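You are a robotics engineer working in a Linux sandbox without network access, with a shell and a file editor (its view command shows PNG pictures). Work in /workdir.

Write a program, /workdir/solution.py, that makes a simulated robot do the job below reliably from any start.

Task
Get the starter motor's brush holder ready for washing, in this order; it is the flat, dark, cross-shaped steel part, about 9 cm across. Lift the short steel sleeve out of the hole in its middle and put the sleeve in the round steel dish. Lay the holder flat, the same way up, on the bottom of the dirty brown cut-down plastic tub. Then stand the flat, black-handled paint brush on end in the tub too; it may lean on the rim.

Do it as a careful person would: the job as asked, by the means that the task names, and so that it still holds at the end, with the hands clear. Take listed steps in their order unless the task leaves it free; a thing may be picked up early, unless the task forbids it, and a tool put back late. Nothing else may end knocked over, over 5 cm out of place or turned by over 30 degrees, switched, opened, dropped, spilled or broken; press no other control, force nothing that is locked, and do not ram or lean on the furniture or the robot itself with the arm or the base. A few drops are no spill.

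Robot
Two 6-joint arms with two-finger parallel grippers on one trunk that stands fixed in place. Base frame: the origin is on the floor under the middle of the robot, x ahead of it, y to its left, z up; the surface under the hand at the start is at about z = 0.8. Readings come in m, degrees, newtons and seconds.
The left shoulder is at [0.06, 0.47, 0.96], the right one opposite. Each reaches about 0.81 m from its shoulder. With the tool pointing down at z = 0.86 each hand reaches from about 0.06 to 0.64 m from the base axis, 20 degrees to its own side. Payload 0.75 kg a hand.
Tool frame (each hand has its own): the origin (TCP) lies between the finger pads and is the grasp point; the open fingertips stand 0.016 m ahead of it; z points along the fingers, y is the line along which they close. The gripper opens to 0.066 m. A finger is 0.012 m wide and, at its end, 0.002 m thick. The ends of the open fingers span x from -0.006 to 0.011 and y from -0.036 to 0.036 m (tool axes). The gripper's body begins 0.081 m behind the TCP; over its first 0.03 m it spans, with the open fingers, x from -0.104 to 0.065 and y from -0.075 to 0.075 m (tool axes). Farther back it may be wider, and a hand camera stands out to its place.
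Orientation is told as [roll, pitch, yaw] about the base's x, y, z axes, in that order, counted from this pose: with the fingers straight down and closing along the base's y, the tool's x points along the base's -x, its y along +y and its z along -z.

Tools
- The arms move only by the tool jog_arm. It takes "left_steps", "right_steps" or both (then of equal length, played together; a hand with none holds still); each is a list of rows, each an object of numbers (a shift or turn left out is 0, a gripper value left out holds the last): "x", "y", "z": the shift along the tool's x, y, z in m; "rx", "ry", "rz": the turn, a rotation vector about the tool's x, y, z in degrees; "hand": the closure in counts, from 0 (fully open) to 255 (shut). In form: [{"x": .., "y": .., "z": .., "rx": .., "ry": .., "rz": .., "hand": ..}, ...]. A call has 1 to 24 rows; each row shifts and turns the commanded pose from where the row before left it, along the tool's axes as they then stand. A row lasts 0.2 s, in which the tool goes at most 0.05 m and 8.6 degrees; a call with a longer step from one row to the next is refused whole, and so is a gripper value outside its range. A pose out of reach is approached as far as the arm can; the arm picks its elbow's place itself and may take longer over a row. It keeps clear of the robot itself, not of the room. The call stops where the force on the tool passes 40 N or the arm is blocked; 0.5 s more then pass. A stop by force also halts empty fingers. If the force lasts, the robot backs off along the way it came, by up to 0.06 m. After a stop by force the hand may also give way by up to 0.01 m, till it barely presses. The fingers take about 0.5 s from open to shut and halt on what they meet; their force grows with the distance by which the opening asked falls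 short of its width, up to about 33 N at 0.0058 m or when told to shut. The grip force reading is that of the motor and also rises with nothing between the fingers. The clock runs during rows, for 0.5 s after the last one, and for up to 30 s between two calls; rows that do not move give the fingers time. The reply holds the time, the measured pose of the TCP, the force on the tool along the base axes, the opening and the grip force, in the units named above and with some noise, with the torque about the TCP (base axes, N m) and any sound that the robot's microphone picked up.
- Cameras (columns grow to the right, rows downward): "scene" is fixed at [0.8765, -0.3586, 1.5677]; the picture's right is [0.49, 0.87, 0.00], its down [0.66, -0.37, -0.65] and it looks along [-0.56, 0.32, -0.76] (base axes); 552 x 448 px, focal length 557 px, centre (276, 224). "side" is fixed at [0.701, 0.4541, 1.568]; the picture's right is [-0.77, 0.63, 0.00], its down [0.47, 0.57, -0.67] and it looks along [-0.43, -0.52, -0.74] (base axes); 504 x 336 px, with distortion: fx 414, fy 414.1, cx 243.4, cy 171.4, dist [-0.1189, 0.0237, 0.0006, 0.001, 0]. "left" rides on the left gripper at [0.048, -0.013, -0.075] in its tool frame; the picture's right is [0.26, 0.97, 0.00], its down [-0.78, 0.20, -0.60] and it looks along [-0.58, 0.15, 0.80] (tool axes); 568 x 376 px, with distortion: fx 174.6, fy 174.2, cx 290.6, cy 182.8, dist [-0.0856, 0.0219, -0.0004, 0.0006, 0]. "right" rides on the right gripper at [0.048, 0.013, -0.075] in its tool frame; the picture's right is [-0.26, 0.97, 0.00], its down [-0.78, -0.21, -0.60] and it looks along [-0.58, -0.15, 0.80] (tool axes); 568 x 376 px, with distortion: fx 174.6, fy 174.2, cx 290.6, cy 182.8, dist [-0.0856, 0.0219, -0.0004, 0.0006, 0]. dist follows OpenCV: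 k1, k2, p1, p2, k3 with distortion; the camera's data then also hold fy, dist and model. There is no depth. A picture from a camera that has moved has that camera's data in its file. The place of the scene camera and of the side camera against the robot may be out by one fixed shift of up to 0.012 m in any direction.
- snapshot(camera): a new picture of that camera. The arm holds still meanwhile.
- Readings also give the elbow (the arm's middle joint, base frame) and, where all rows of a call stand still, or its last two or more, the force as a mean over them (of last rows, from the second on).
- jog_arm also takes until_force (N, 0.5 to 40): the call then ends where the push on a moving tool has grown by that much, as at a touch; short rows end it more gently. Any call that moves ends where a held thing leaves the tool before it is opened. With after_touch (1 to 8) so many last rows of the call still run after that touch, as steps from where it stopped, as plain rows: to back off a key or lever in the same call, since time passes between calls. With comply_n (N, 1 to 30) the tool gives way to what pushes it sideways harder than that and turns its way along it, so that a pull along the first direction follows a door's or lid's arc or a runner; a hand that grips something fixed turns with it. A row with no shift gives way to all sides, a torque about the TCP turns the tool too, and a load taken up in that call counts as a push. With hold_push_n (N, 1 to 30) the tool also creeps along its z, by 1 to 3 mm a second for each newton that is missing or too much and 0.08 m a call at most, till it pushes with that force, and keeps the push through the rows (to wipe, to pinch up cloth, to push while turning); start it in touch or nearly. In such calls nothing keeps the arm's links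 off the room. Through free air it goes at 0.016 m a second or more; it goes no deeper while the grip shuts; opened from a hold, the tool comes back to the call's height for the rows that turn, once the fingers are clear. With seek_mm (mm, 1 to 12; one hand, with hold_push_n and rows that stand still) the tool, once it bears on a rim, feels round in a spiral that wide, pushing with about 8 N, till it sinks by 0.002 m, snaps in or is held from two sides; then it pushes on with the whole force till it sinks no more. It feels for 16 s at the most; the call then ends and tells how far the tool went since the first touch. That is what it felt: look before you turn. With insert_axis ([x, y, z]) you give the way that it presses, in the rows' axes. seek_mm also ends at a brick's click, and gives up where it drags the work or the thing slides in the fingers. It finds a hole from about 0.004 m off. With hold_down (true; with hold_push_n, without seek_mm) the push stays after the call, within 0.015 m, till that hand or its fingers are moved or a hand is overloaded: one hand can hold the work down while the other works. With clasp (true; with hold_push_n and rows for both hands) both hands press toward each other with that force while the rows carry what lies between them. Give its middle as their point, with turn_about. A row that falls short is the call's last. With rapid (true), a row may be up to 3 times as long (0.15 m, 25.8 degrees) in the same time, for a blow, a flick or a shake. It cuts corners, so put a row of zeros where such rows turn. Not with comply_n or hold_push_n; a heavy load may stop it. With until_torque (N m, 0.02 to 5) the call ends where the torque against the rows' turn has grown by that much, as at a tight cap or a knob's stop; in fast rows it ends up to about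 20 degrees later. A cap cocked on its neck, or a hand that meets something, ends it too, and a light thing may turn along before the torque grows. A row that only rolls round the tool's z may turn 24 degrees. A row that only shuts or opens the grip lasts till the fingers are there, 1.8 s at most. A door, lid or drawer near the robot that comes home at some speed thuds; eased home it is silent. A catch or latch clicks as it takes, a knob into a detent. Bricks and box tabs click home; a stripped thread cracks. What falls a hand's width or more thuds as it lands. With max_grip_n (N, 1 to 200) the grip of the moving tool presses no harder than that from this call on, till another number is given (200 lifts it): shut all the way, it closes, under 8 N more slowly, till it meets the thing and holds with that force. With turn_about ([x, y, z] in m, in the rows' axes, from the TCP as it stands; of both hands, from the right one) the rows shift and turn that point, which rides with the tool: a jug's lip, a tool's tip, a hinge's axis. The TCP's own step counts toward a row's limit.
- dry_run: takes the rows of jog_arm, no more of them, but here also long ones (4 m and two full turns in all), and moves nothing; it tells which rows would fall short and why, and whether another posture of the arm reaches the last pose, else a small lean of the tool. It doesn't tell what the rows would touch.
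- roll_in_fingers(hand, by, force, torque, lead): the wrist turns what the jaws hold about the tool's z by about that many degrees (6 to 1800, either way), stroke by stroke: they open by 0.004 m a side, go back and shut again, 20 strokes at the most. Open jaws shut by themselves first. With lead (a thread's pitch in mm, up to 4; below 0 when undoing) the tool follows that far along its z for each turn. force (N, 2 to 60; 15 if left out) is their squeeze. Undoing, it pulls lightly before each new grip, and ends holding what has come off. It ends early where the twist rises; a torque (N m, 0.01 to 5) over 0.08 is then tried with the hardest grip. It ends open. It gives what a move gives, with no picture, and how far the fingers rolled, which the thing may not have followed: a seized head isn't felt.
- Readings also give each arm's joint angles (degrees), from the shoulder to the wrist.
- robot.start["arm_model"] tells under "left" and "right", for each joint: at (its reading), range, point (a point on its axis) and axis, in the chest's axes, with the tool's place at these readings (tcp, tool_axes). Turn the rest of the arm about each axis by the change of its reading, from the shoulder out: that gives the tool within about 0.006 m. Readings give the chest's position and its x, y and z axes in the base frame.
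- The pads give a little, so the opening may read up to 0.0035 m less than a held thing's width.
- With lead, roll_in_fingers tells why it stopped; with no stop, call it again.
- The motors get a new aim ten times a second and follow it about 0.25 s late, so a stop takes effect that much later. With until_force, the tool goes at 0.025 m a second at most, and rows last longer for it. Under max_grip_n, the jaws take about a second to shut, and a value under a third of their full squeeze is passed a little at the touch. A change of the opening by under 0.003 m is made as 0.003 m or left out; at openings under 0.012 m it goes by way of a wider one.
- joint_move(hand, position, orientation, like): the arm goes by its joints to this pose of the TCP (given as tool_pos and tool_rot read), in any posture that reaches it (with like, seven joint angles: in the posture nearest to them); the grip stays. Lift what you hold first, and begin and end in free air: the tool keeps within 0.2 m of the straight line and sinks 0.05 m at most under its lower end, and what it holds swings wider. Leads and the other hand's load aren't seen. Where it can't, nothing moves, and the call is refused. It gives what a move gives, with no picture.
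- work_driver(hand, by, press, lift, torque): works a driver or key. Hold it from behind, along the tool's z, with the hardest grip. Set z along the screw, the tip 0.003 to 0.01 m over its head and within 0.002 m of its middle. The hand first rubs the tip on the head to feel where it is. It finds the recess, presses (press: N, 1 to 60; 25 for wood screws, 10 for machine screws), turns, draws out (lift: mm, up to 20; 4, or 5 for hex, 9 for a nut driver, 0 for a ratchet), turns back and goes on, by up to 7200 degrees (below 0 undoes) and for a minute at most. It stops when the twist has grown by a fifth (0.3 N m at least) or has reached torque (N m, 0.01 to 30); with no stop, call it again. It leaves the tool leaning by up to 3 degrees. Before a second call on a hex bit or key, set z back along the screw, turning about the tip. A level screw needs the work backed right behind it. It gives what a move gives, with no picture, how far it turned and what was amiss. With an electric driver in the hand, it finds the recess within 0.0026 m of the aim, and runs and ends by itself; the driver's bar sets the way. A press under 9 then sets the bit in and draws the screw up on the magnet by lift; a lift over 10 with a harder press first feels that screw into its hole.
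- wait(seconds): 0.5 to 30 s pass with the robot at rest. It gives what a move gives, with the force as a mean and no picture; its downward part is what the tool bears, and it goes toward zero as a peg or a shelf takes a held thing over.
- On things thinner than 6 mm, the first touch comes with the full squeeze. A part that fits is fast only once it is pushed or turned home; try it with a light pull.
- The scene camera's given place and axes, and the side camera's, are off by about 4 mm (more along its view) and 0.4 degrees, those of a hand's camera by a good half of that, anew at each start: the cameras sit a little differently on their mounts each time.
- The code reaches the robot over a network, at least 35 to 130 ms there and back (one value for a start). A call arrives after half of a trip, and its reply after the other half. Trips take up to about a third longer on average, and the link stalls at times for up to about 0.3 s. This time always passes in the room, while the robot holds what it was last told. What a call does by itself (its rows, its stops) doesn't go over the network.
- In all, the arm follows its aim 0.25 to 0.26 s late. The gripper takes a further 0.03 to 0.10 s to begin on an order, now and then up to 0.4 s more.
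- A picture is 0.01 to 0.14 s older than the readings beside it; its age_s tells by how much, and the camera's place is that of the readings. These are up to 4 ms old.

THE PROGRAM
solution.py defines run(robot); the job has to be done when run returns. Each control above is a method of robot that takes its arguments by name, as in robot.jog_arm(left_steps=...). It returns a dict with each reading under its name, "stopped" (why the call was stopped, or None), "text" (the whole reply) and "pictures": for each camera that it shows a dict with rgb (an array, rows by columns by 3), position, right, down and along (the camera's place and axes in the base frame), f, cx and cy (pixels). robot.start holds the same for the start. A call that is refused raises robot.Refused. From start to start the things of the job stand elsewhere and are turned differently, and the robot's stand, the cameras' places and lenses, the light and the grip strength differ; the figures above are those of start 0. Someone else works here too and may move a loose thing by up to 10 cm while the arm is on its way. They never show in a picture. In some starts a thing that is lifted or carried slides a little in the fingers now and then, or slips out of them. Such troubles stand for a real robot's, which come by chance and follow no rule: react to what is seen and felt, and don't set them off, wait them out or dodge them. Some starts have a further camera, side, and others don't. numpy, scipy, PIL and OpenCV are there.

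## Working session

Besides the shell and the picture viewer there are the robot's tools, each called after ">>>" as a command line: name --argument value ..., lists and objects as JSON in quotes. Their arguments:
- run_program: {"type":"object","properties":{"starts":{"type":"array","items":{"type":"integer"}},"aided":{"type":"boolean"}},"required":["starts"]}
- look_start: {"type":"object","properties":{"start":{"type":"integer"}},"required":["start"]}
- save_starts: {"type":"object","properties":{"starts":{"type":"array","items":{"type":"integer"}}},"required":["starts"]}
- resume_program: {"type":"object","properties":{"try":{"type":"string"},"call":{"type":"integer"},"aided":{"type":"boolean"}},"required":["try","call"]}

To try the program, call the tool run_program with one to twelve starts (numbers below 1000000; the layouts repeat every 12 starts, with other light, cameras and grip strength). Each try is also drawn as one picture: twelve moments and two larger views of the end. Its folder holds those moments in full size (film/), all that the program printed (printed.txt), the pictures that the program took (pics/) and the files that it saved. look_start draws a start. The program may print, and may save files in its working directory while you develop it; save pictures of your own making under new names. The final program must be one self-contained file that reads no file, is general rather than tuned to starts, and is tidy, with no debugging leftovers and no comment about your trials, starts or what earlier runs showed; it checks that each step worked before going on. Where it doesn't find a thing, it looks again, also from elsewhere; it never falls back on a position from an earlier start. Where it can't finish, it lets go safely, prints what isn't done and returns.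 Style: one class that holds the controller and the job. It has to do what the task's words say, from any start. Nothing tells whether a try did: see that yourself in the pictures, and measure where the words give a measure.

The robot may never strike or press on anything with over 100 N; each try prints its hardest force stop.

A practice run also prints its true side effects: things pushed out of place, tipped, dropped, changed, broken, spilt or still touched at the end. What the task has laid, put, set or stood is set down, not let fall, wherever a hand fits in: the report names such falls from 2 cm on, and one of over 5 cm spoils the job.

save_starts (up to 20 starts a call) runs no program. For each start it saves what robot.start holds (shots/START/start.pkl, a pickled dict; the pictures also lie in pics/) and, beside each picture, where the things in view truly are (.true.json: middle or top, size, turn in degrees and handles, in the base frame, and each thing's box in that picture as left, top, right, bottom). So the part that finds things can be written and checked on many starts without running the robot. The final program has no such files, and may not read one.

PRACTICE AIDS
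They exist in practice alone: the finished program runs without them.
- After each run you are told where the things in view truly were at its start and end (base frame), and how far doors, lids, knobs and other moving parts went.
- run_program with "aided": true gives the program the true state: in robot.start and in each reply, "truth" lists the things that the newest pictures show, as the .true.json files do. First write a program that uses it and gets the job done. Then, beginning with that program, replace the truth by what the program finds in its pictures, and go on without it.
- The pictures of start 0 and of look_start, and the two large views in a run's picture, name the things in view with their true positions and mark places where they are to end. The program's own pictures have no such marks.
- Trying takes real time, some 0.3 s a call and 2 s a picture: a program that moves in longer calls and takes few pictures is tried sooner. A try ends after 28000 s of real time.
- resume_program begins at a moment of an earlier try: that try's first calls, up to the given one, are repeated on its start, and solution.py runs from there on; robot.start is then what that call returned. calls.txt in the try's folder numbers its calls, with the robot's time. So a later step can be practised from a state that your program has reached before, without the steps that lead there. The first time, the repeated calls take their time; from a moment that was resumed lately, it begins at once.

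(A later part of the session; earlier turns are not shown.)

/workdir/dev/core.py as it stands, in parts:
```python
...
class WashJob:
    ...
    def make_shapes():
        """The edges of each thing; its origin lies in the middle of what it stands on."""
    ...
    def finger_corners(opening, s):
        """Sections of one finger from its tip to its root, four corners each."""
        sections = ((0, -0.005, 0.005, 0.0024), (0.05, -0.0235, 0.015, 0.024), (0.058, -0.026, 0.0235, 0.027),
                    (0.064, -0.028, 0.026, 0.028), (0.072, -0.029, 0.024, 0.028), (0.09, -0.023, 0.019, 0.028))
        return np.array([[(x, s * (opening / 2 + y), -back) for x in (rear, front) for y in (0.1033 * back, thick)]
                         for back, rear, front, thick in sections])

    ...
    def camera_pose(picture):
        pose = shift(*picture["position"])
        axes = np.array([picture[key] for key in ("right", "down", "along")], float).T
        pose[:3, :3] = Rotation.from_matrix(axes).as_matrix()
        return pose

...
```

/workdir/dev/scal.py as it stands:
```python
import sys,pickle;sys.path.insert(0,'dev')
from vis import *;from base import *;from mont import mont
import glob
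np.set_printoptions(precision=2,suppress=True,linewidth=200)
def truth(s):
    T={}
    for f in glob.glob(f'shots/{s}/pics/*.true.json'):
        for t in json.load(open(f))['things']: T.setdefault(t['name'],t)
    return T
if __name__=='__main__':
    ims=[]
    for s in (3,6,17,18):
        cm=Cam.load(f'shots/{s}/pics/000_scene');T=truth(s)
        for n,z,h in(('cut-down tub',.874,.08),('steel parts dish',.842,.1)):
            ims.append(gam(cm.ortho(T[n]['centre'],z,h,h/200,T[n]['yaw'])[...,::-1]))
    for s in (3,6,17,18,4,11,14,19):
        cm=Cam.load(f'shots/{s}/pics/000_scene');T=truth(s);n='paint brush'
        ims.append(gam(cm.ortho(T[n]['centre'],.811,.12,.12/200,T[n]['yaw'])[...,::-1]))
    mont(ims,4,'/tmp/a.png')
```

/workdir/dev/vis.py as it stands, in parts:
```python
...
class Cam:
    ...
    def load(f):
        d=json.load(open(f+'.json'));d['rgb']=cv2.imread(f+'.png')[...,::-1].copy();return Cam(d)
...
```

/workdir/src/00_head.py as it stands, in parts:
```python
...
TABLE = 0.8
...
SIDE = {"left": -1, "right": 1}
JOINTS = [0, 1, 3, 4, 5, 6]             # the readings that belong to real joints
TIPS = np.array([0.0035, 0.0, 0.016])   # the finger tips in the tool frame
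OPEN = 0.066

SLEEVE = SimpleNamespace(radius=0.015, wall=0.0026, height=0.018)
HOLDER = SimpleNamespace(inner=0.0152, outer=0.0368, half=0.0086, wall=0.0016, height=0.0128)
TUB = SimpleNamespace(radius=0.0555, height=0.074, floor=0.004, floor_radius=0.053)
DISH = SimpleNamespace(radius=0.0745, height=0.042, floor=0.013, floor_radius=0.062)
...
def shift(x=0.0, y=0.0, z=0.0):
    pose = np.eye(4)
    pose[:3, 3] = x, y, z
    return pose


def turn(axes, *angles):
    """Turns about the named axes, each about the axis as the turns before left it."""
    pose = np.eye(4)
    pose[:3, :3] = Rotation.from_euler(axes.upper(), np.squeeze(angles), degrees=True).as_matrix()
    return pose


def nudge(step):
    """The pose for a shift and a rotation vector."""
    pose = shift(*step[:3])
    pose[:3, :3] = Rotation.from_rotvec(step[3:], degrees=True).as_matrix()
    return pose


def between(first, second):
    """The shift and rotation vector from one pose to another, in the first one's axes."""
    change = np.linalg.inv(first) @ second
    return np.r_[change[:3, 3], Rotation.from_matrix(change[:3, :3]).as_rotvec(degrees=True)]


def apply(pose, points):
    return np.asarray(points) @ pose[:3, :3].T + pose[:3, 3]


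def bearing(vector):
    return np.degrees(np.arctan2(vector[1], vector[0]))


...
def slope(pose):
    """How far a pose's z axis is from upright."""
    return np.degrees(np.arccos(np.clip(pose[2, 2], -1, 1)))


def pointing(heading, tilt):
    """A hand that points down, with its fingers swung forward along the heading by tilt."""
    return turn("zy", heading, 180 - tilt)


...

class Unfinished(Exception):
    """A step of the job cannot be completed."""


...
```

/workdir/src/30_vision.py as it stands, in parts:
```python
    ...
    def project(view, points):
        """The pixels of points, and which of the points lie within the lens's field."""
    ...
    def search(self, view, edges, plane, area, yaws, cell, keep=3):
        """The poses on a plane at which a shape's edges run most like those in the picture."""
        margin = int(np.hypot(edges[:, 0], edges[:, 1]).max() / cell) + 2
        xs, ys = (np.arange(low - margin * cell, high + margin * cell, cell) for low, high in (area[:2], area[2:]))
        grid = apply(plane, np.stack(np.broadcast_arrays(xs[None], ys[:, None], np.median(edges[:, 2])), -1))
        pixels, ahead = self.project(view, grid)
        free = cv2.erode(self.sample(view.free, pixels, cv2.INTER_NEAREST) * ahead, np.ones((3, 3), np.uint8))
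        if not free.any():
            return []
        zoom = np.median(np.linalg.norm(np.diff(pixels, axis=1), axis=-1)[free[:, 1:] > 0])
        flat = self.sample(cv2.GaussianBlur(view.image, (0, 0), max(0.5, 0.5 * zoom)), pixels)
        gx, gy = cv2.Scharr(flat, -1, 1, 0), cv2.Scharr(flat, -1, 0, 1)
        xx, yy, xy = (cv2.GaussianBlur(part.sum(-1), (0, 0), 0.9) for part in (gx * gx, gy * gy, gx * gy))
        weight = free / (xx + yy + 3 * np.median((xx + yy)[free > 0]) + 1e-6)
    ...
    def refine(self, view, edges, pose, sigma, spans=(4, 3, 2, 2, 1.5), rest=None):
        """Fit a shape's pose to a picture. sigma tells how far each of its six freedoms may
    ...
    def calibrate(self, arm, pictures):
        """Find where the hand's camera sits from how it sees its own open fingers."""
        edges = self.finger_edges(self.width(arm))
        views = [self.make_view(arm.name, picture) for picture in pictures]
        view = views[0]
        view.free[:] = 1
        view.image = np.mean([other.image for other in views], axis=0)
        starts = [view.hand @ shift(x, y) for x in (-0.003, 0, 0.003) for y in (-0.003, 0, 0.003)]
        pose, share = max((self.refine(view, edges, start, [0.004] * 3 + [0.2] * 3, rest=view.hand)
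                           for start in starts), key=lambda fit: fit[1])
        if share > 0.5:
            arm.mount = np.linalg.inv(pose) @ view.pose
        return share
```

```bash
cd /workdir && cat dev/t_scene.py dev/base.py dev/t_cal.py dev/mont.py; ls runs/006_start5 runs/006_start5/pics | head -70; cat shots/0/pics/000_scene.true.json | head -c 2500
```

```text
import sys,pickle,time;sys.path.insert(0,'dev')
from core import *
from scal import truth
np.set_printoptions(precision=1,suppress=True,linewidth=200)
NM={'holder':'brush holder','tub':'cut-down tub','dish':'steel parts dish','brush':'paint brush'}
for s in map(int,sys.argv[1:]):
    st=pickle.load(open(f'shots/{s}/start.pkl','rb'));j=WashJob(SimpleNamespace(start=st));T=truth(s)
    o=[]
    for h,a in j.arms.items():
        sh=j.calibrate(a,[st['pictures'][h]]);o.append(f"{h} {sh:.2f} {a.mount[:3,3]*1e3} ik {np.abs(j.inverse(a,j.hand(a))-j.joints(a)).max():.2f}")
    print(s,*o)
    for c in j.fixed_cameras:
        v=j.make_view(c,st['pictures'][c]);o=[];t0=time.time()
        for n,yaws in(('holder',range(0,90,5)),('tub',[0]),('dish',[0]),('brush',np.arange(0,360,3))):
            R=j.search(v,j.shapes[n],shift(z=TABLE),BENCH,yaws,0.002)
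            F=[(sc,*j.refine(v,j.shapes[n],p,[.02,.02,.004,.5,.5,10])) for sc,p in R]
            err=lambda p:np.hypot(*(p[:2,3]-T[NM[n]]['centre'][:2]))
            g=[f for f in F if err(f[1])<.03];b=[f for f in F if err(f[1])>=.03]
            o.append(f"{n} "+(f"{g[0][0]:.2f}/{g[0][2]:.2f} e{err(g[0][1])*1e3:2.0f}" if g else 'MISSING      ')+(f" x{b[0][0]:.2f}/{max(f[2] for f in b):.2f}" if b else ' '*11)+(f" y{wrap(bearing(g[0][1][:2,0])-T[NM[n]]['yaw']):.0f}" if g and n=='brush' else ''))
        print(f'   {c:5s}',' | '.join(o),f'{time.time()-t0:.1f}s')
import numpy as np, pickle, time
from scipy.spatial.transform import Rotation as Rot
DOWN=np.diag([-1.,1,-1])
def rpy2R(r): return Rot.from_euler('xyz',r,degrees=True).as_matrix()@DOWN
def R2rpy(R): return Rot.from_matrix(R@DOWN).as_euler('xyz',degrees=True)
def toolR(heading,tilt,flip=False):
    R=Rot.from_euler('z',heading,degrees=True).as_matrix()@Rot.from_euler('y',-tilt,degrees=True).as_matrix()@DOWN
    return R@np.diag([-1.,-1,1]) if flip else R
class X:
    def __init__(s,robot):
        s.r=robot; s.last=robot.start; s.log=[]
        s.cmd={h:s.pose(h) for h in('left','right')}
        s.keep('start',robot.start)
    def keep(s,tag,rep):
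        s.log.append((tag,{k:v for k,v in rep.items()},dict(s.cmd)))
    def dump(s): pickle.dump(s.log,open('log.pkl','wb'))
    def pose(s,h): return np.array(s.last[h+'_tool_pos']),rpy2R(s.last[h+'_tool_rot'])
    def rows(s,h,p,R,step=0.03,ang=7):
        p0,R0=s.cmd[h]; rv=Rot.from_matrix(R0.T@R).as_rotvec(degrees=True)
        n=int(max(1,np.ceil(np.linalg.norm(p-p0)/step),np.ceil(np.linalg.norm(rv)/ang)))
        out=[];Rk=R0
        for k in range(n):
            d=Rk.T@(p-p0)/n
            out.append(dict(x=d[0],y=d[1],z=d[2],rx=rv[0]/n,ry=rv[1]/n,rz=rv[2]/n))
            Rk=Rk@Rot.from_rotvec(rv/n,degrees=True).as_matrix()
        return [{k:float(v) for k,v in r.items()} for r in out]
    def go(s,h,p,R,hand=None,tag='go',step=0.03,**kw):
        p=np.array(p,float);rows=s.rows(h,p,R,step)
        if hand is not None: rows[0]['hand']=hand
        s.cmd[h]=(p,R)
        for i in range(0,len(rows),24):
            s.last=s.r.jog_arm(**{h+'_steps':rows[i:i+24]},**kw)
        s.keep(tag,s.last); s.show(h,tag)
        return s.last
    def show(s,h,tag):
        p,R=s.cmd[h];q,Q=s.pose(h)
        print(tag,h,'t',s.last['time'],'pos',q,'err mm',np.round((q-p)*1e3,1),'rot err',np.round(Rot.from_matrix(Q@R.T).as_rotvec(degrees=True),1),'F',s.last[h+'_contact_force'],'w',s.last[h+'_width'],s.last[h+'_finger_force'],s.last['stopped'] or '')
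    def snap(s,*cams,tag='snap'):
        for c in cams:
            rep=s.r.snapshot(camera=c); s.keep(tag+':'+c,rep)
        return rep
import sys,pickle,time;sys.path.insert(0,'dev')
from core import *
from mont import mont
np.set_printoptions(precision=1,suppress=True,linewidth=200)
ims=[]
for s in map(int,sys.argv[1:]):
    st=pickle.load(open(f'shots/{s}/start.pkl','rb'));j=WashJob(SimpleNamespace(start=st));o=[]
    for h,a in j.arms.items():
        edges=j.finger_edges(j.width(a));v=j.make_view(h,st['pictures'][h]);v.free[:]=1
        t0=time.time()
        F=[j.refine(v,edges,v.hand@shift(x,y,z),[.004]*3+[.3]*3,rest=v.hand) for x in(-.003,0,.003) for y in(-.003,0,.003) for z in(-.005,0,.005)]
        F.sort(key=lambda f:-f[1]);p=F[0][0]
        d=lambda p:between(a.given_mount,np.linalg.inv(p)@v.pose)*[1e3,1e3,1e3,1,1,1]
        other=[f for f in F if np.abs(d(f[0])-d(p))[:3].max()>1.5]
        o.append(f"{h} {F[0][1]:.2f} n{len(F)-len(other):2d} {d(p)} x{other[0][1] if other else 0:.2f}")
        im=(255*(np.asarray(st['pictures'][h]['rgb'])[...,::-1]/255.)**.6).astype(np.uint8);im=cv2.resize(im,None,fx=3,fy=3,interpolation=cv2.INTER_CUBIC)
        for u in j.project(v,apply(p,edges[:,:3]))[0]: cv2.circle(im,tuple(np.round(u*3+1).astype(int)),1,(0,255,0),-1)
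        if s==2: ims.append(im[300:1100,300:1400])
    print(s,' | '.join(o),f'{time.time()-t0:.1f}s')
if ims: mont(ims,1,'/tmp/a.png')
import sys,cv2,numpy as np
def mont(files,cols,out,scale=1.0,labels=None):
    ims=[cv2.imread(f) if isinstance(f,str) else f for f in files]
    ims=[i for i in ims if i is not None]
    ims=[cv2.resize(i,None,fx=scale,fy=scale,interpolation=cv2.INTER_CUBIC if scale>1 else cv2.INTER_AREA) for i in ims]
    h=max(i.shape[0] for i in ims);w=max(i.shape[1] for i in ims)
    rows=(len(ims)+cols-1)//cols
    M=np.zeros((rows*h,cols*w,3),np.uint8)
    for k,i in enumerate(ims):
        r,c=divmod(k,cols);M[r*h:r*h+i.shape[0],c*w:c*w+i.shape[1]]=i
        cv2.putText(M,str(labels[k]) if labels else str(k),(c*w+3,r*h+14),0,0.5,(0,255,255),1)
    cv2.imwrite(out,M)
if __name__=='__main__':
    mont(sys.argv[4:],int(sys.argv[2]),sys.argv[1],float(sys.argv[3]))
runs/006_start5:
calls.txt
film
film.png
log.pkl
pics
printed.txt
solution.py

runs/006_start5/pics:
000_left.json
000_left.png
000_right.json
000_right.png
000_scene.json
000_scene.png
000_side.json
000_side.png
004_left.json
004_left.png
006_left.json
006_left.png
008_left.json
008_left.png
011_left.json
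011_left.png
016_left.json
016_left.png
018_left.json
018_left.png
025_left.json
025_left.png
027_scene.json
027_scene.png
031_right.json
031_right.png
033_right.json
033_right.png
036_right.json
036_right.png
038_right.json
038_right.png
040_right.json
040_right.png
044_right.json
044_right.png
049_right.json
049_right.png
050_scene.json
050_scene.png
052_right.json
052_right.png
054_right.json
054_right.png
057_right.json
057_right.png
059_right.json
059_right.png
061_right.json
061_right.png
062_scene.json
062_scene.png
064_right.json
064_right.png
068_right.json
068_right.png
073_right.json
073_right.png
075_right.json
075_right.png
{"time_s": 0.0, "things": [{"name": "keeper sleeve", "centre": [0.41, -0.05, 0.809], "size": [0.03, 0.03, 0.018], "yaw": -90.0, "tilt": 0, "foot_top_z": [0.8, 0.818], "box": [291, 249, 310, 269]}, {"name": "dish", "top": [0.421, 0.183, 0.814], "size": [0.094, 0.094], "yaw": -64.0}, {"name": "brush holder", "centre": [0.41, -0.05, 0.806], "size": [0.074, 0.074, 0.013], "yaw": -90.0, "tilt": 0, "foot_top_z": [0.8, 0.813], "box": [279, 241, 321, 279]}, {"name": "wash tub", "top": [0.55, -0.03, 0.804], "size": [0.079, 0.079], "yaw": -90.0}, {"name": "paint brush", "centre": [0.438, -0.294, 0.806], "size": [0.197, 0.042, 0.013], "yaw": -6.0, "tilt": 0, "foot_top_z": [0.8, 0.813], "box": [153, 285, 211, 395]}, {"name": "cut-down tub", "centre": [0.55, -0.03, 0.837], "size": [0.114, 0.111, 0.074], "yaw": -90.0, "tilt": 0, "foot_top_z": [0.8, 0.874], "box": [321, 262, 401, 349]}, {"name": "steel parts dish", "centre": [0.421, 0.183, 0.821], "size": [0.15, 0.146, 0.042], "yaw": -64.0, "tilt": 0, "foot_top_z": [0.8, 0.842], "box": [374, 171, 459, 239]}, {"name": "scrap of emery cloth", "centre": [0.662, -0.215, 0.806], "corners": [[0.682, -0.174, 0.807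], [0.646, -0.172, 0.805], [0.642, -0.257, 0.807], [0.679, -0.258, 0.806]], "top_z": 0.809, "own_corners": [[0.646, -0.172, 0.805], [0.642, -0.257, 0.807], [0.679, -0.258, 0.806], [0.682, -0.174, 0.807]], "lies_open": 0.94, "box": [259, 414, 319, 448]}]}
```

```bash
cd /workdir && python3 dev/mont.py /tmp/m.png 4 0.85 shots/{0,1,2,3,4,5,6,7,8,9,10,11}/pics/000_scene.png; python3 - <<'E'
import json,pickle
for s in range(20):
    st=pickle.load(open(f'/workdir/shots/{s}/start.pkl','rb'))
    p=st['pictures'];print(s,[round(x,2) for x in p['scene']['position']],round(p['scene']['f']),p['scene']['rgb'].shape,[round(x,2) for x in p['side']['position']] if 'side' in p else None)
E
```

```text
0 [np.float64(0.88), np.float64(-0.36), np.float64(1.57)] 557 (448, 552, 3) [np.float64(0.7), np.float64(0.45), np.float64(1.57)]
1 [np.float64(1.06), np.float64(-0.04), np.float64(1.54)] 609 (448, 552, 3) [np.float64(0.63), np.float64(-0.55), np.float64(1.7)]
2 [np.float64(0.76), np.float64(-0.59), np.float64(1.51)] 486 (448, 552, 3) [np.float64(0.59), np.float64(0.48), np.float64(1.47)]
3 [np.float64(0.87), np.float64(0.13), np.float64(1.56)] 615 (448, 552, 3) [np.float64(0.83), np.float64(-0.7), np.float64(1.8)]
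4 [np.float64(0.88), np.float64(0.41), np.float64(1.55)] 615 (448, 552, 3) [np.float64(0.9), np.float64(-0.28), np.float64(1.55)]
5 [np.float64(0.89), np.float64(-0.15), np.float64(1.63)] 615 (448, 552, 3) [np.float64(0.56), np.float64(0.38), np.float64(1.63)]
6 [np.float64(0.82), np.float64(0.35), np.float64(1.49)] 615 (448, 552, 3) [np.float64(0.76), np.float64(-0.29), np.float64(1.64)]
7 [np.float64(1.0), np.float64(0.08), np.float64(1.38)] 615 (448, 552, 3) [np.float64(0.24), np.float64(-0.78), np.float64(1.38)]
8 [np.float64(0.88), np.float64(0.26), np.float64(1.62)] 615 (448, 552, 3) [np.float64(0.32), np.float64(0.75), np.float64(1.88)]
9 [np.float64(1.07), np.float64(-0.01), np.float64(1.51)] 567 (448, 552, 3) [np.float64(0.95), np.float64(0.58), np.float64(1.85)]
10 [np.float64(0.94), np.float64(-0.3), np.float64(1.54)] 582 (448, 552, 3) [np.float64(0.62), np.float64(0.53), np.float64(1.54)]
11 [np.float64(0.92), np.float64(0.27), np.float64(1.51)] 615 (448, 552, 3) [np.float64(0.8), np.float64(-0.41), np.float64(1.51)]
12 [np.float64(0.66), np.float64(-0.51), np.float64(1.61)] 492 (448, 552, 3) [np.float64(0.92), np.float64(0.04), np.float64(1.61)]
13 [np.float64(1.01), np.float64(0.23), np.float64(1.51)] 553 (448, 552, 3) [np.float64(0.84), np.float64(-0.48), np.float64(1.63)]
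14 [np.float64(0.98), np.float64(-0.2), np.float64(1.47)] 615 (448, 552, 3) [np.float64(0.91), np.float64(-0.87), np.float64(1.68)]
15 [np.float64(0.57), np.float64(0.49), np.float64(1.56)] 565 (448, 552, 3) [np.float64(1.0), np.float64(-0.09), np.float64(1.93)]
16 [np.float64(1.01), np.float64(0.09), np.float64(1.52)] 615 (448, 552, 3) [np.float64(0.62), np.float64(0.75), np.float64(1.92)]
17 [np.float64(0.86), np.float64(-0.16), np.float64(1.66)] 615 (448, 552, 3) [np.float64(0.35), np.float64(0.39), np.float64(1.67)]
18 [np.float64(0.64), np.float64(0.34), np.float64(1.62)] 615 (448, 552, 3) [np.float64(0.86), np.float64(-0.49), np.float64(1.41)]
19 [np.float64(0.84), np.float64(-0.29), np.float64(1.57)] 615 (448, 552, 3) [np.float64(0.72), np.float64(0.31), np.float64(1.55)]
```

View /tmp/m.png

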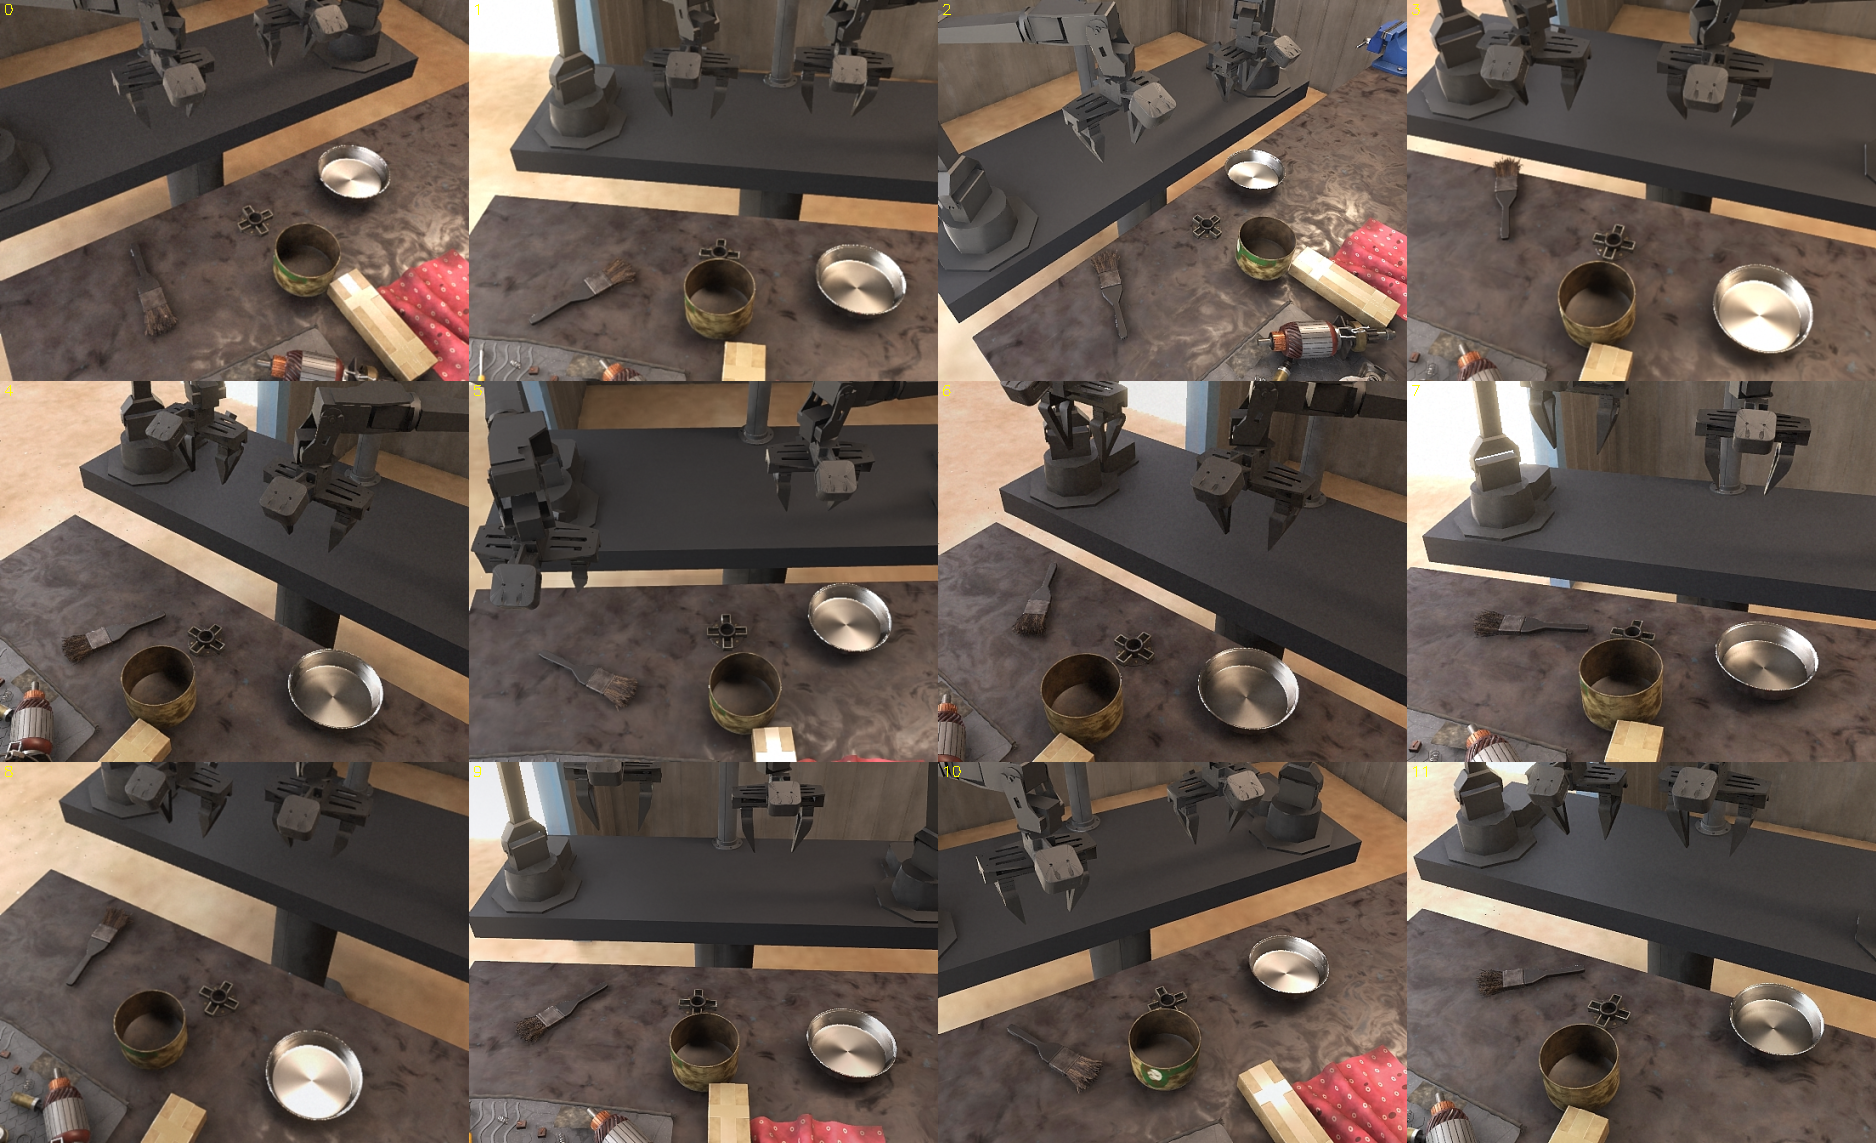

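```bash
cd /workdir && python3 - <<'E'
import re
p='src/00_head.py';s=open(p).read()
s=s.replace('''OPEN = 0.066
''','''OPEN = 0.066
STRETCH = 0.599                         # the farthest that a wrist is taken from its shoulder
ATTEMPTS = 10
''')
s=s.replace('''def pointing(heading, tilt):
    """A hand that points down, with its fingers swung forward along the heading by tilt."""
    return turn("zy", heading, 180 - tilt)
''','''def level(pose, height=0.0):
    """The pose made upright, at a height over the table."""
    return shift(*pose[:2, 3], TABLE + height) @ turn("z", bearing(pose[:2, 0]))


def apart(first, second):
    """The level distance between two poses."""
    return np.hypot(*(first[:2, 3] - second[:2, 3]))


def pointing(tilt, roll=0):
    """A hand that points down, with its fingers swung toward +x by tilt and rolled about themselves."""
    return turn("yz", 180 - tilt, roll)


def grid(xs, ys, zs):
    return np.stack(np.meshgrid(xs, ys, zs), -1).reshape(-1, 3)
''')
s=s.replace('''class Unfinished(Exception):
    """A step of the job cannot be completed."""
''','''class Setback(Exception):
    """An attempt at a step went wrong, and another may be made."""
''')
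open(p,'w').write(s)

p='src/30_vision.py';s=open(p).read()
s=s.replace('''        starts = [view.hand @ shift(x, y) for x in (-0.003, 0, 0.003) for y in (-0.003, 0, 0.003)]
        pose, share = max((self.refine(view, edges, start, [0.004] * 3 + [0.2] * 3, rest=view.hand)
                           for start in starts), key=lambda fit: fit[1])
        if share > 0.5:''','''        starts = grid((-0.003, 0, 0.003), (-0.003, 0, 0.003), (-0.005, 0, 0.005))
        pose, share = max((self.refine(view, edges, view.hand @ shift(*start), [0.004] * 3 + [0.3] * 3, rest=view.hand)
                           for start in starts), key=lambda fit: fit[1])
        if share > 0.6:''')
s=s.replace("grid = apply(plane,","cells = apply(plane,").replace("self.project(view, grid)","self.project(view, cells)")
open(p,'w').write(s)
E
python3 - <<'E'
import pickle,glob,numpy as np
np.set_printoptions(precision=2,suppress=True,linewidth=200)
R=[]
for f in sorted(glob.glob('/workdir/runs/*/log.pkl')):
    try: L=pickle.load(open(f,'rb'))
    except Exception as e: continue
    if not L or not isinstance(L[0],dict): continue
    for d in L:
        if not d['touch'] and not d['stopped']: R.append((f,d))
print(len(R))
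for j in range(6):
    for sg in(1,-1):
        v=np.array([(d['after']-d['aim'])[j] for f,d in R if d['way'][j]==sg and (d['after']-d['before'])[j]*sg>.5])
        e=np.array([(d['after']-d['goal'])[j] for f,d in R if d['way'][j]==sg and (d['after']-d['before'])[j]*sg>.5])
        print(j,sg,len(v),'lag pct',np.percentile(v,[2,10,50,90,98]),'err pct',np.percentile(e,[2,10,50,90,98]))
E
```

```text
510
0 1 129 lag pct [-0.46 -0.4  -0.21 -0.04  0.15] err pct [-0.31 -0.21 -0.01  0.16  0.35]
0 -1 176 lag pct [-0.73 -0.19  0.06  0.26  0.42] err pct [-0.68 -0.27 -0.02  0.16  0.27]
1 1 178 lag pct [-1.18 -0.97 -0.57 -0.19  0.2 ] err pct [-0.65 -0.3   0.    0.28  0.75]
1 -1 312 lag pct [-0.41  0.92  1.69  2.12  2.4 ] err pct [-1.79 -0.85 -0.04  0.29  0.61]
2 1 189 lag pct [-1.2  -0.8  -0.35  0.06  0.38] err pct [-0.65 -0.34  0.06  0.52  0.73]
2 -1 250 lag pct [-1.21 -0.12  0.42  0.91  1.29] err pct [-1.36 -0.49  0.03  0.62  0.97]
3 1 210 lag pct [-1.27 -1.06 -0.3   0.27  0.86] err pct [-1.03 -0.37 -0.    0.52  1.13]
3 -1 164 lag pct [-0.98 -0.71  0.01  0.84  1.34] err pct [-0.96 -0.43  0.02  0.5   0.92]
4 1 265 lag pct [-4.29 -0.72 -0.14  0.33  0.57] err pct [-4.27 -0.52 -0.05  0.43  0.78]
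4 -1 215 lag pct [-0.29 -0.13  0.31  0.78  1.25] err pct [-0.83 -0.47 -0.08  0.35  0.74]
5 1 175 lag pct [-1.14 -0.77 -0.22  0.28  0.6 ] err pct [-0.75 -0.48 -0.02  0.42  0.91]
5 -1 282 lag pct [-0.61 -0.21  0.26  0.83  1.24] err pct [-0.85 -0.46 -0.01  0.39  1.13]
```

```bash
cd /workdir && python3 - <<'E'
p='src/00_head.py';s=open(p).read()
s=s.replace('''ATTEMPTS = 10
''','''ATTEMPTS = 10
# How far friction and weight leave each joint from its aim, when it turns up and when it turns down.
LAG = np.array([[-0.2, -0.55, -0.4, -0.3, -0.15, -0.25], [0.1, 1.6, 0.4, 0.1, 0.35, 0.3]])
''')
open(p,'w').write(s)
E
cat > src/10_init.py <<'E'

    def __init__(self, robot):
        self.robot = robot
        self.reading = robot.start
        self.shapes = self.make_shapes()
        self.arms = {name: self.make_arm(name) for name in SIDE}
        self.fixed_cameras = [name for name in robot.start["pictures"] if name not in SIDE]
        self.places = {}        # the last seen pose of each thing that is not lost
        self.bench = []         # points at which things were seen to lie on the bench
        self.load = None        # what a hand holds, and how
E
cat > src/20_arm.py <<'E'

    # ---------------------------------------------------------------- arms

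    def make_arm(self, name):
        start = self.robot.start
        model = start["arm_model"][name]
        shoulder, elbow, wrist = (np.array(model["point"][i]) for i in (1, 3, 5))
        upper = np.linalg.norm(elbow - shoulder)
        arm = SimpleNamespace(
            name=name, side=SIDE[name], shoulder=shoulder + start["chest position"], upper=upper,
            crank=np.degrees(np.arccos((elbow - shoulder)[2] / upper)) - model["at"][1],
            fore=np.linalg.norm(wrist - elbow),
            to_tips=TIPS + [0, 0, np.linalg.norm(model["tcp"] - wrist)],
            limits=np.array(model["range"])[JOINTS], lag=LAG.copy(), way=np.zeros(6), parked=False)
        arm.aim = self.joints(arm)
        arm.given_mount = np.linalg.inv(self.hand(arm)) @ self.camera_pose(start["pictures"][name])
        arm.mount = arm.given_mount.copy()
        arm.points = self.hand_points(arm)
        return arm

    def hand(self, arm):
        """The hand's pose as it is read."""
        roll, pitch, yaw = self.reading[f"{arm.name}_tool_rot"]
        return shift(*self.reading[f"{arm.name}_tool_pos"]) @ turn("zyx", yaw, pitch, roll) \
            @ turn("y", 180) @ shift(*TIPS)

    def joints(self, arm):
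        return np.array(self.reading[f"{arm.name}_joint angles"], float)[JOINTS]

    def width(self, arm):
        return self.reading[f"{arm.name}_width"]

    @staticmethod
    def forward(arm, q):
        waist = shift(*arm.shoulder) @ turn("z", arm.side * q[0])
        elbow = waist @ turn("y", q[1] + arm.crank) @ shift(z=arm.upper) @ turn("y", q[2] - arm.crank)
        return elbow @ shift(z=arm.fore) @ turn("zyz", arm.side * q[3], q[4], arm.side * q[5]) \
            @ shift(*arm.to_tips)

    @staticmethod
    def inverse(arm, pose):
        """The joint angles for a hand pose, elbow up; beyond its reach the arm is stretched."""
        wrist = apply(pose, -arm.to_tips) - arm.shoulder
        cosine = (wrist @ wrist - arm.upper ** 2 - arm.fore ** 2) / (2 * arm.upper * arm.fore)
        bend = np.arccos(np.clip(cosine, -1, 1))
        upper = np.arctan2(np.hypot(*wrist[:2]), wrist[2]) \
            - np.arctan2(arm.fore * np.sin(bend), arm.upper + arm.fore * np.cos(bend))
        upper, bend = np.degrees([upper, bend])
        rest = turn("zy", bearing(wrist), upper + bend).T @ pose
        return np.array([arm.side * bearing(wrist), upper - arm.crank, bend + arm.crank,
                         arm.side * bearing(rest[:2, 2]), slope(rest),
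                         arm.side * bearing([-rest[2, 0], rest[2, 1]])])

    @staticmethod
    def stretch(arm, pose):
        return np.linalg.norm(apply(pose, -arm.to_tips) - arm.shoulder)

    def within_reach(self, arm, pose):
        """The pose, leaned about the finger tips as far as the arm needs to get there."""
        for _ in range(50):
            if self.stretch(arm, pose) <= STRETCH:
                break
            axis = np.cross(arm.to_tips, apply(np.linalg.inv(pose), arm.shoulder))
            pose = pose @ nudge(np.r_[0, 0, 0, -0.5 * axis / np.linalg.norm(axis)])
        return pose

    def drive(self, arm, path, opening=None, touching=False, **options):
        """Lead the joints along a path, each aimed ahead by what its friction holds it back."""
        before = self.joints(arm)
        path = np.unwrap(np.vstack([before, path]), period=360, axis=0)
        path = np.clip(path, arm.limits[:, 0] + 1, arm.limits[:, 1] - 1)
        way, aims = np.zeros(6), []
        for index in range(1, len(path)):
            ahead = path[min(index + 1, len(path) - 1)] - path[index - 1]
            way = np.where(np.abs(ahead) > 0.06, np.sign(ahead), way)
            lag = arm.lag.mean(0) + way * (arm.lag[0] - arm.lag[1]) / 2
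            aims += [path[index] - lag] if aims else [before - lag, path[index] - lag]
        self.send(arm, aims + aims[-1:], opening, **options)
        if not touching:
            after = self.joints(arm)
            moved = ((after - before) * way > 0.15) & (np.abs(after - path[-1]) < 1.0)
            arm.lag += 0.5 * (after - arm.aim - arm.lag) * (moved & (way == [[1], [-1]]))
            arm.lag = np.clip(arm.lag, LAG - 0.6, LAG + 0.6)

    def send(self, arm, aims, opening=None, **options):
        """Turn joint aims into rows of jog_arm and play them."""
        rows, last = [], self.forward(arm, arm.aim) @ shift(*-TIPS)
        for aim in aims:
            goal = self.forward(arm, aim) @ shift(*-TIPS)
            step = between(last, goal)
            count = int(max(np.linalg.norm(step[:3]) / 0.048, np.linalg.norm(step[3:]) / 8.4)) + 1
            for left in range(count, 0, -1):
                step = between(last, goal) / left
                rows.append(dict(zip(("x", "y", "z", "rx", "ry", "rz"), map(float, step))))
                last = last @ nudge(step)
        if opening is not None:
            rows[0]["hand"] = float(np.clip(255 * (1 - opening / OPEN), 0, 255))
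        arm.aim, arm.parked = np.array(aims[-1]), False
        for first in range(0, len(rows), 24):
            self.reading = self.robot.jog_arm(**{f"{arm.name}_steps": rows[first:first + 24]}, **options)
            if self.reading["stopped"]:
                arm.aim = self.joints(arm)
                raise Setback(f"the {arm.name} arm was stopped: {self.reading['stopped']}")

    def fingers(self, arm, opening, rows=4, **options):
        self.send(arm, [arm.aim] * rows, opening, **options)

    def straight(self, arm, goal, pace=0.02, **options):
        """Move the hand along a straight line, by pace in each row."""
        start = self.forward(arm, self.joints(arm))
        step = between(start, self.within_reach(arm, goal))
        count = int(max(np.linalg.norm(step[:3]) / pace, np.linalg.norm(step[3:]) / 5)) + 1
        path = [self.inverse(arm, start @ nudge(step * k / count)) for k in range(1, count + 1)]
        self.drive(arm, path, **options)

    def swing(self, arm, goal, pace=0.03, **options):
        """Move the hand with all joints turning evenly, raised wherever it would pass too low."""
        start, end = self.joints(arm), self.inverse(arm, self.within_reach(arm, goal))
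        poses = [self.forward(arm, q) for q in np.linspace(start, end, 7)]
        steps = np.array([between(a, b) for a, b in zip(poses, poses[1:])])
        count = int(6 * max(np.linalg.norm(steps[:, :3], axis=1).max() / pace,
                            np.linalg.norm(steps[:, 3:], axis=1).max() / 7.5)) + 1
        path = np.linspace(start, end, count + 1)
        for q in path[:-1]:
            for _ in range(40):
                if self.headroom(arm, self.forward(arm, q)) >= 0:
                    break
                q[1] -= 0.4
        self.drive(arm, path, **options)

    def rise(self, arm):
        """Lift the hand straight up till it is free to swing."""
        hand = self.hand(arm)
        lack = -self.headroom(arm, hand)
        if lack > 0.005:
            self.straight(arm, shift(z=lack) @ hand, pace=0.01, touching=True)

    def park(self, arm):
        """Take a hand out of the way of the other one and of the fixed cameras."""
        if not arm.parked:
            self.swing(arm, shift(0.28, -0.40 * arm.side, 1.03) @ turn("z", 15 * arm.side) @ pointing(0), pace=0.04)
            arm.parked = True

    def bring(self, arm, goal, **options):
        """Swing one hand to a pose, with the other one out of its way."""
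        for other in self.arms.values():
            if other is not arm:
                self.park(other)
        self.swing(arm, goal, **options)
E
cat > src/40_plan.py <<'E'

    # ---------------------------------------------------------------- planning

    def hand_points(self, arm):
        """Points on the half open fingers, on their rail and on the two camera housings."""
        fingers = [np.linspace(near, far, 5).reshape(-1, 3) for corners in (self.finger_corners(0.04, s) for s in (-1, 1))
                   for near, far in zip(corners, corners[1:])]
        plates = [grid(np.linspace(*xs, 6), np.linspace(*ys, count), -back) for xs, ys, count, back in (
            ((-0.0335, 0.0205), (-0.075, 0.075), 16, 0.092),
            ((0.0385, 0.0605), (0.002 * arm.side, 0.024 * arm.side), 3, 0.088),
            ((-0.1135, -0.0535), (-0.023, 0.023), 6, 0.124))]
        return np.vstack(fingers + plates)

    def cups(self):
        return [(self.places[name], cup) for name, cup in (("tub", TUB), ("dish", DISH)) if name in self.places]

    def headroom(self, arm, pose):
        """How far a hand and its load are over the least height at which they may travel."""
        points = arm.points
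        if self.load and self.load.arm is arm:
            points = np.vstack([points, apply(self.load.pose, OUTLINES[self.load.name])])
        points = apply(pose, points)
        ground = np.full(len(points), 0.04)
        for place, cup in self.cups():
            beside = np.hypot(*(points - place[:3, 3])[:, :2].T) - cup.radius - 0.025
            if cup is TUB:
                beside = np.minimum(beside, place[0, 3] + cup.radius - points[:, 0])    # unknown things lie behind it
            ground = np.maximum(ground, cup.height + 0.018 - np.maximum(beside, 0))
        return (points[:, 2] - TABLE - ground).min()

    def clearance(self, arm, pose):
        """The least distance of a hand from the walls of the tub and the dish, and of its body from the table."""
        points = apply(pose, arm.points) - [0, 0, TABLE]
        gaps = [points[arm.points[:, 2] < -0.08, 2].min()]
        for place, cup in self.cups():
            beside = np.hypot(*(points - place[:3, 3])[:, :2].T) - cup.radius
            gaps.append(np.hypot(beside, np.maximum(points[:, 2] - cup.height, 0)).min())
        return min(gaps)

    def strain(self, arm, poses, tight=False):
        """How hard a series of hand poses is: near 0 if easy, and over 1 if it asks too much of the
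        arm's reach or joints or, unless it is meant to be tight, leaves too little room."""
        worst = np.zeros(4)
        for pose in poses:
            q = self.inverse(arm, pose)
            slack = np.minimum(q - arm.limits[:, 0], arm.limits[:, 1] - q)[[0, 1, 3, 4, 5]].min()
            worst = np.maximum(worst, [(self.stretch(arm, pose) - 0.53) / (STRETCH + 0.004 - 0.53),
                                       (30 - slack) / 24, (30 - q[4]) / 22,
                                       0 if tight else (0.025 - self.clearance(arm, pose)) / 0.02])
        return (worst ** 4).sum()

    def ease(self, arm, task, grasp):
        """The least strain with which a thing held in this grasp gets to its goal, and the way to it."""
        ways = [(self.strain(arm, [base @ pose @ grasp.pose for pose in way], task.tight) + bother, base, way)
                for bother, base, way in task.ways(grasp)]
        return min(ways, key=lambda way: way[0], default=(np.inf, None, None))

    def choose(self, task):
        """The arm and grasp that suit both the pick and the place, or else the pick alone."""
        base = level(self.places[task.seat()])
        options = []
        for arm in self.arms.values():
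            for grasp in task.grasps():
                cost = self.strain(arm, [base @ pose for pose in grasp.stages]) + grasp.bother
                if cost < 20:
                    options.append((cost + min(self.ease(arm, task, grasp)[0], DETOUR), arm, grasp))
        if not options:
            raise Setback(f"neither hand can get at the {task.name}")
        return min(options, key=lambda option: option[0])[1:]
E
```

```text
(no output)
```

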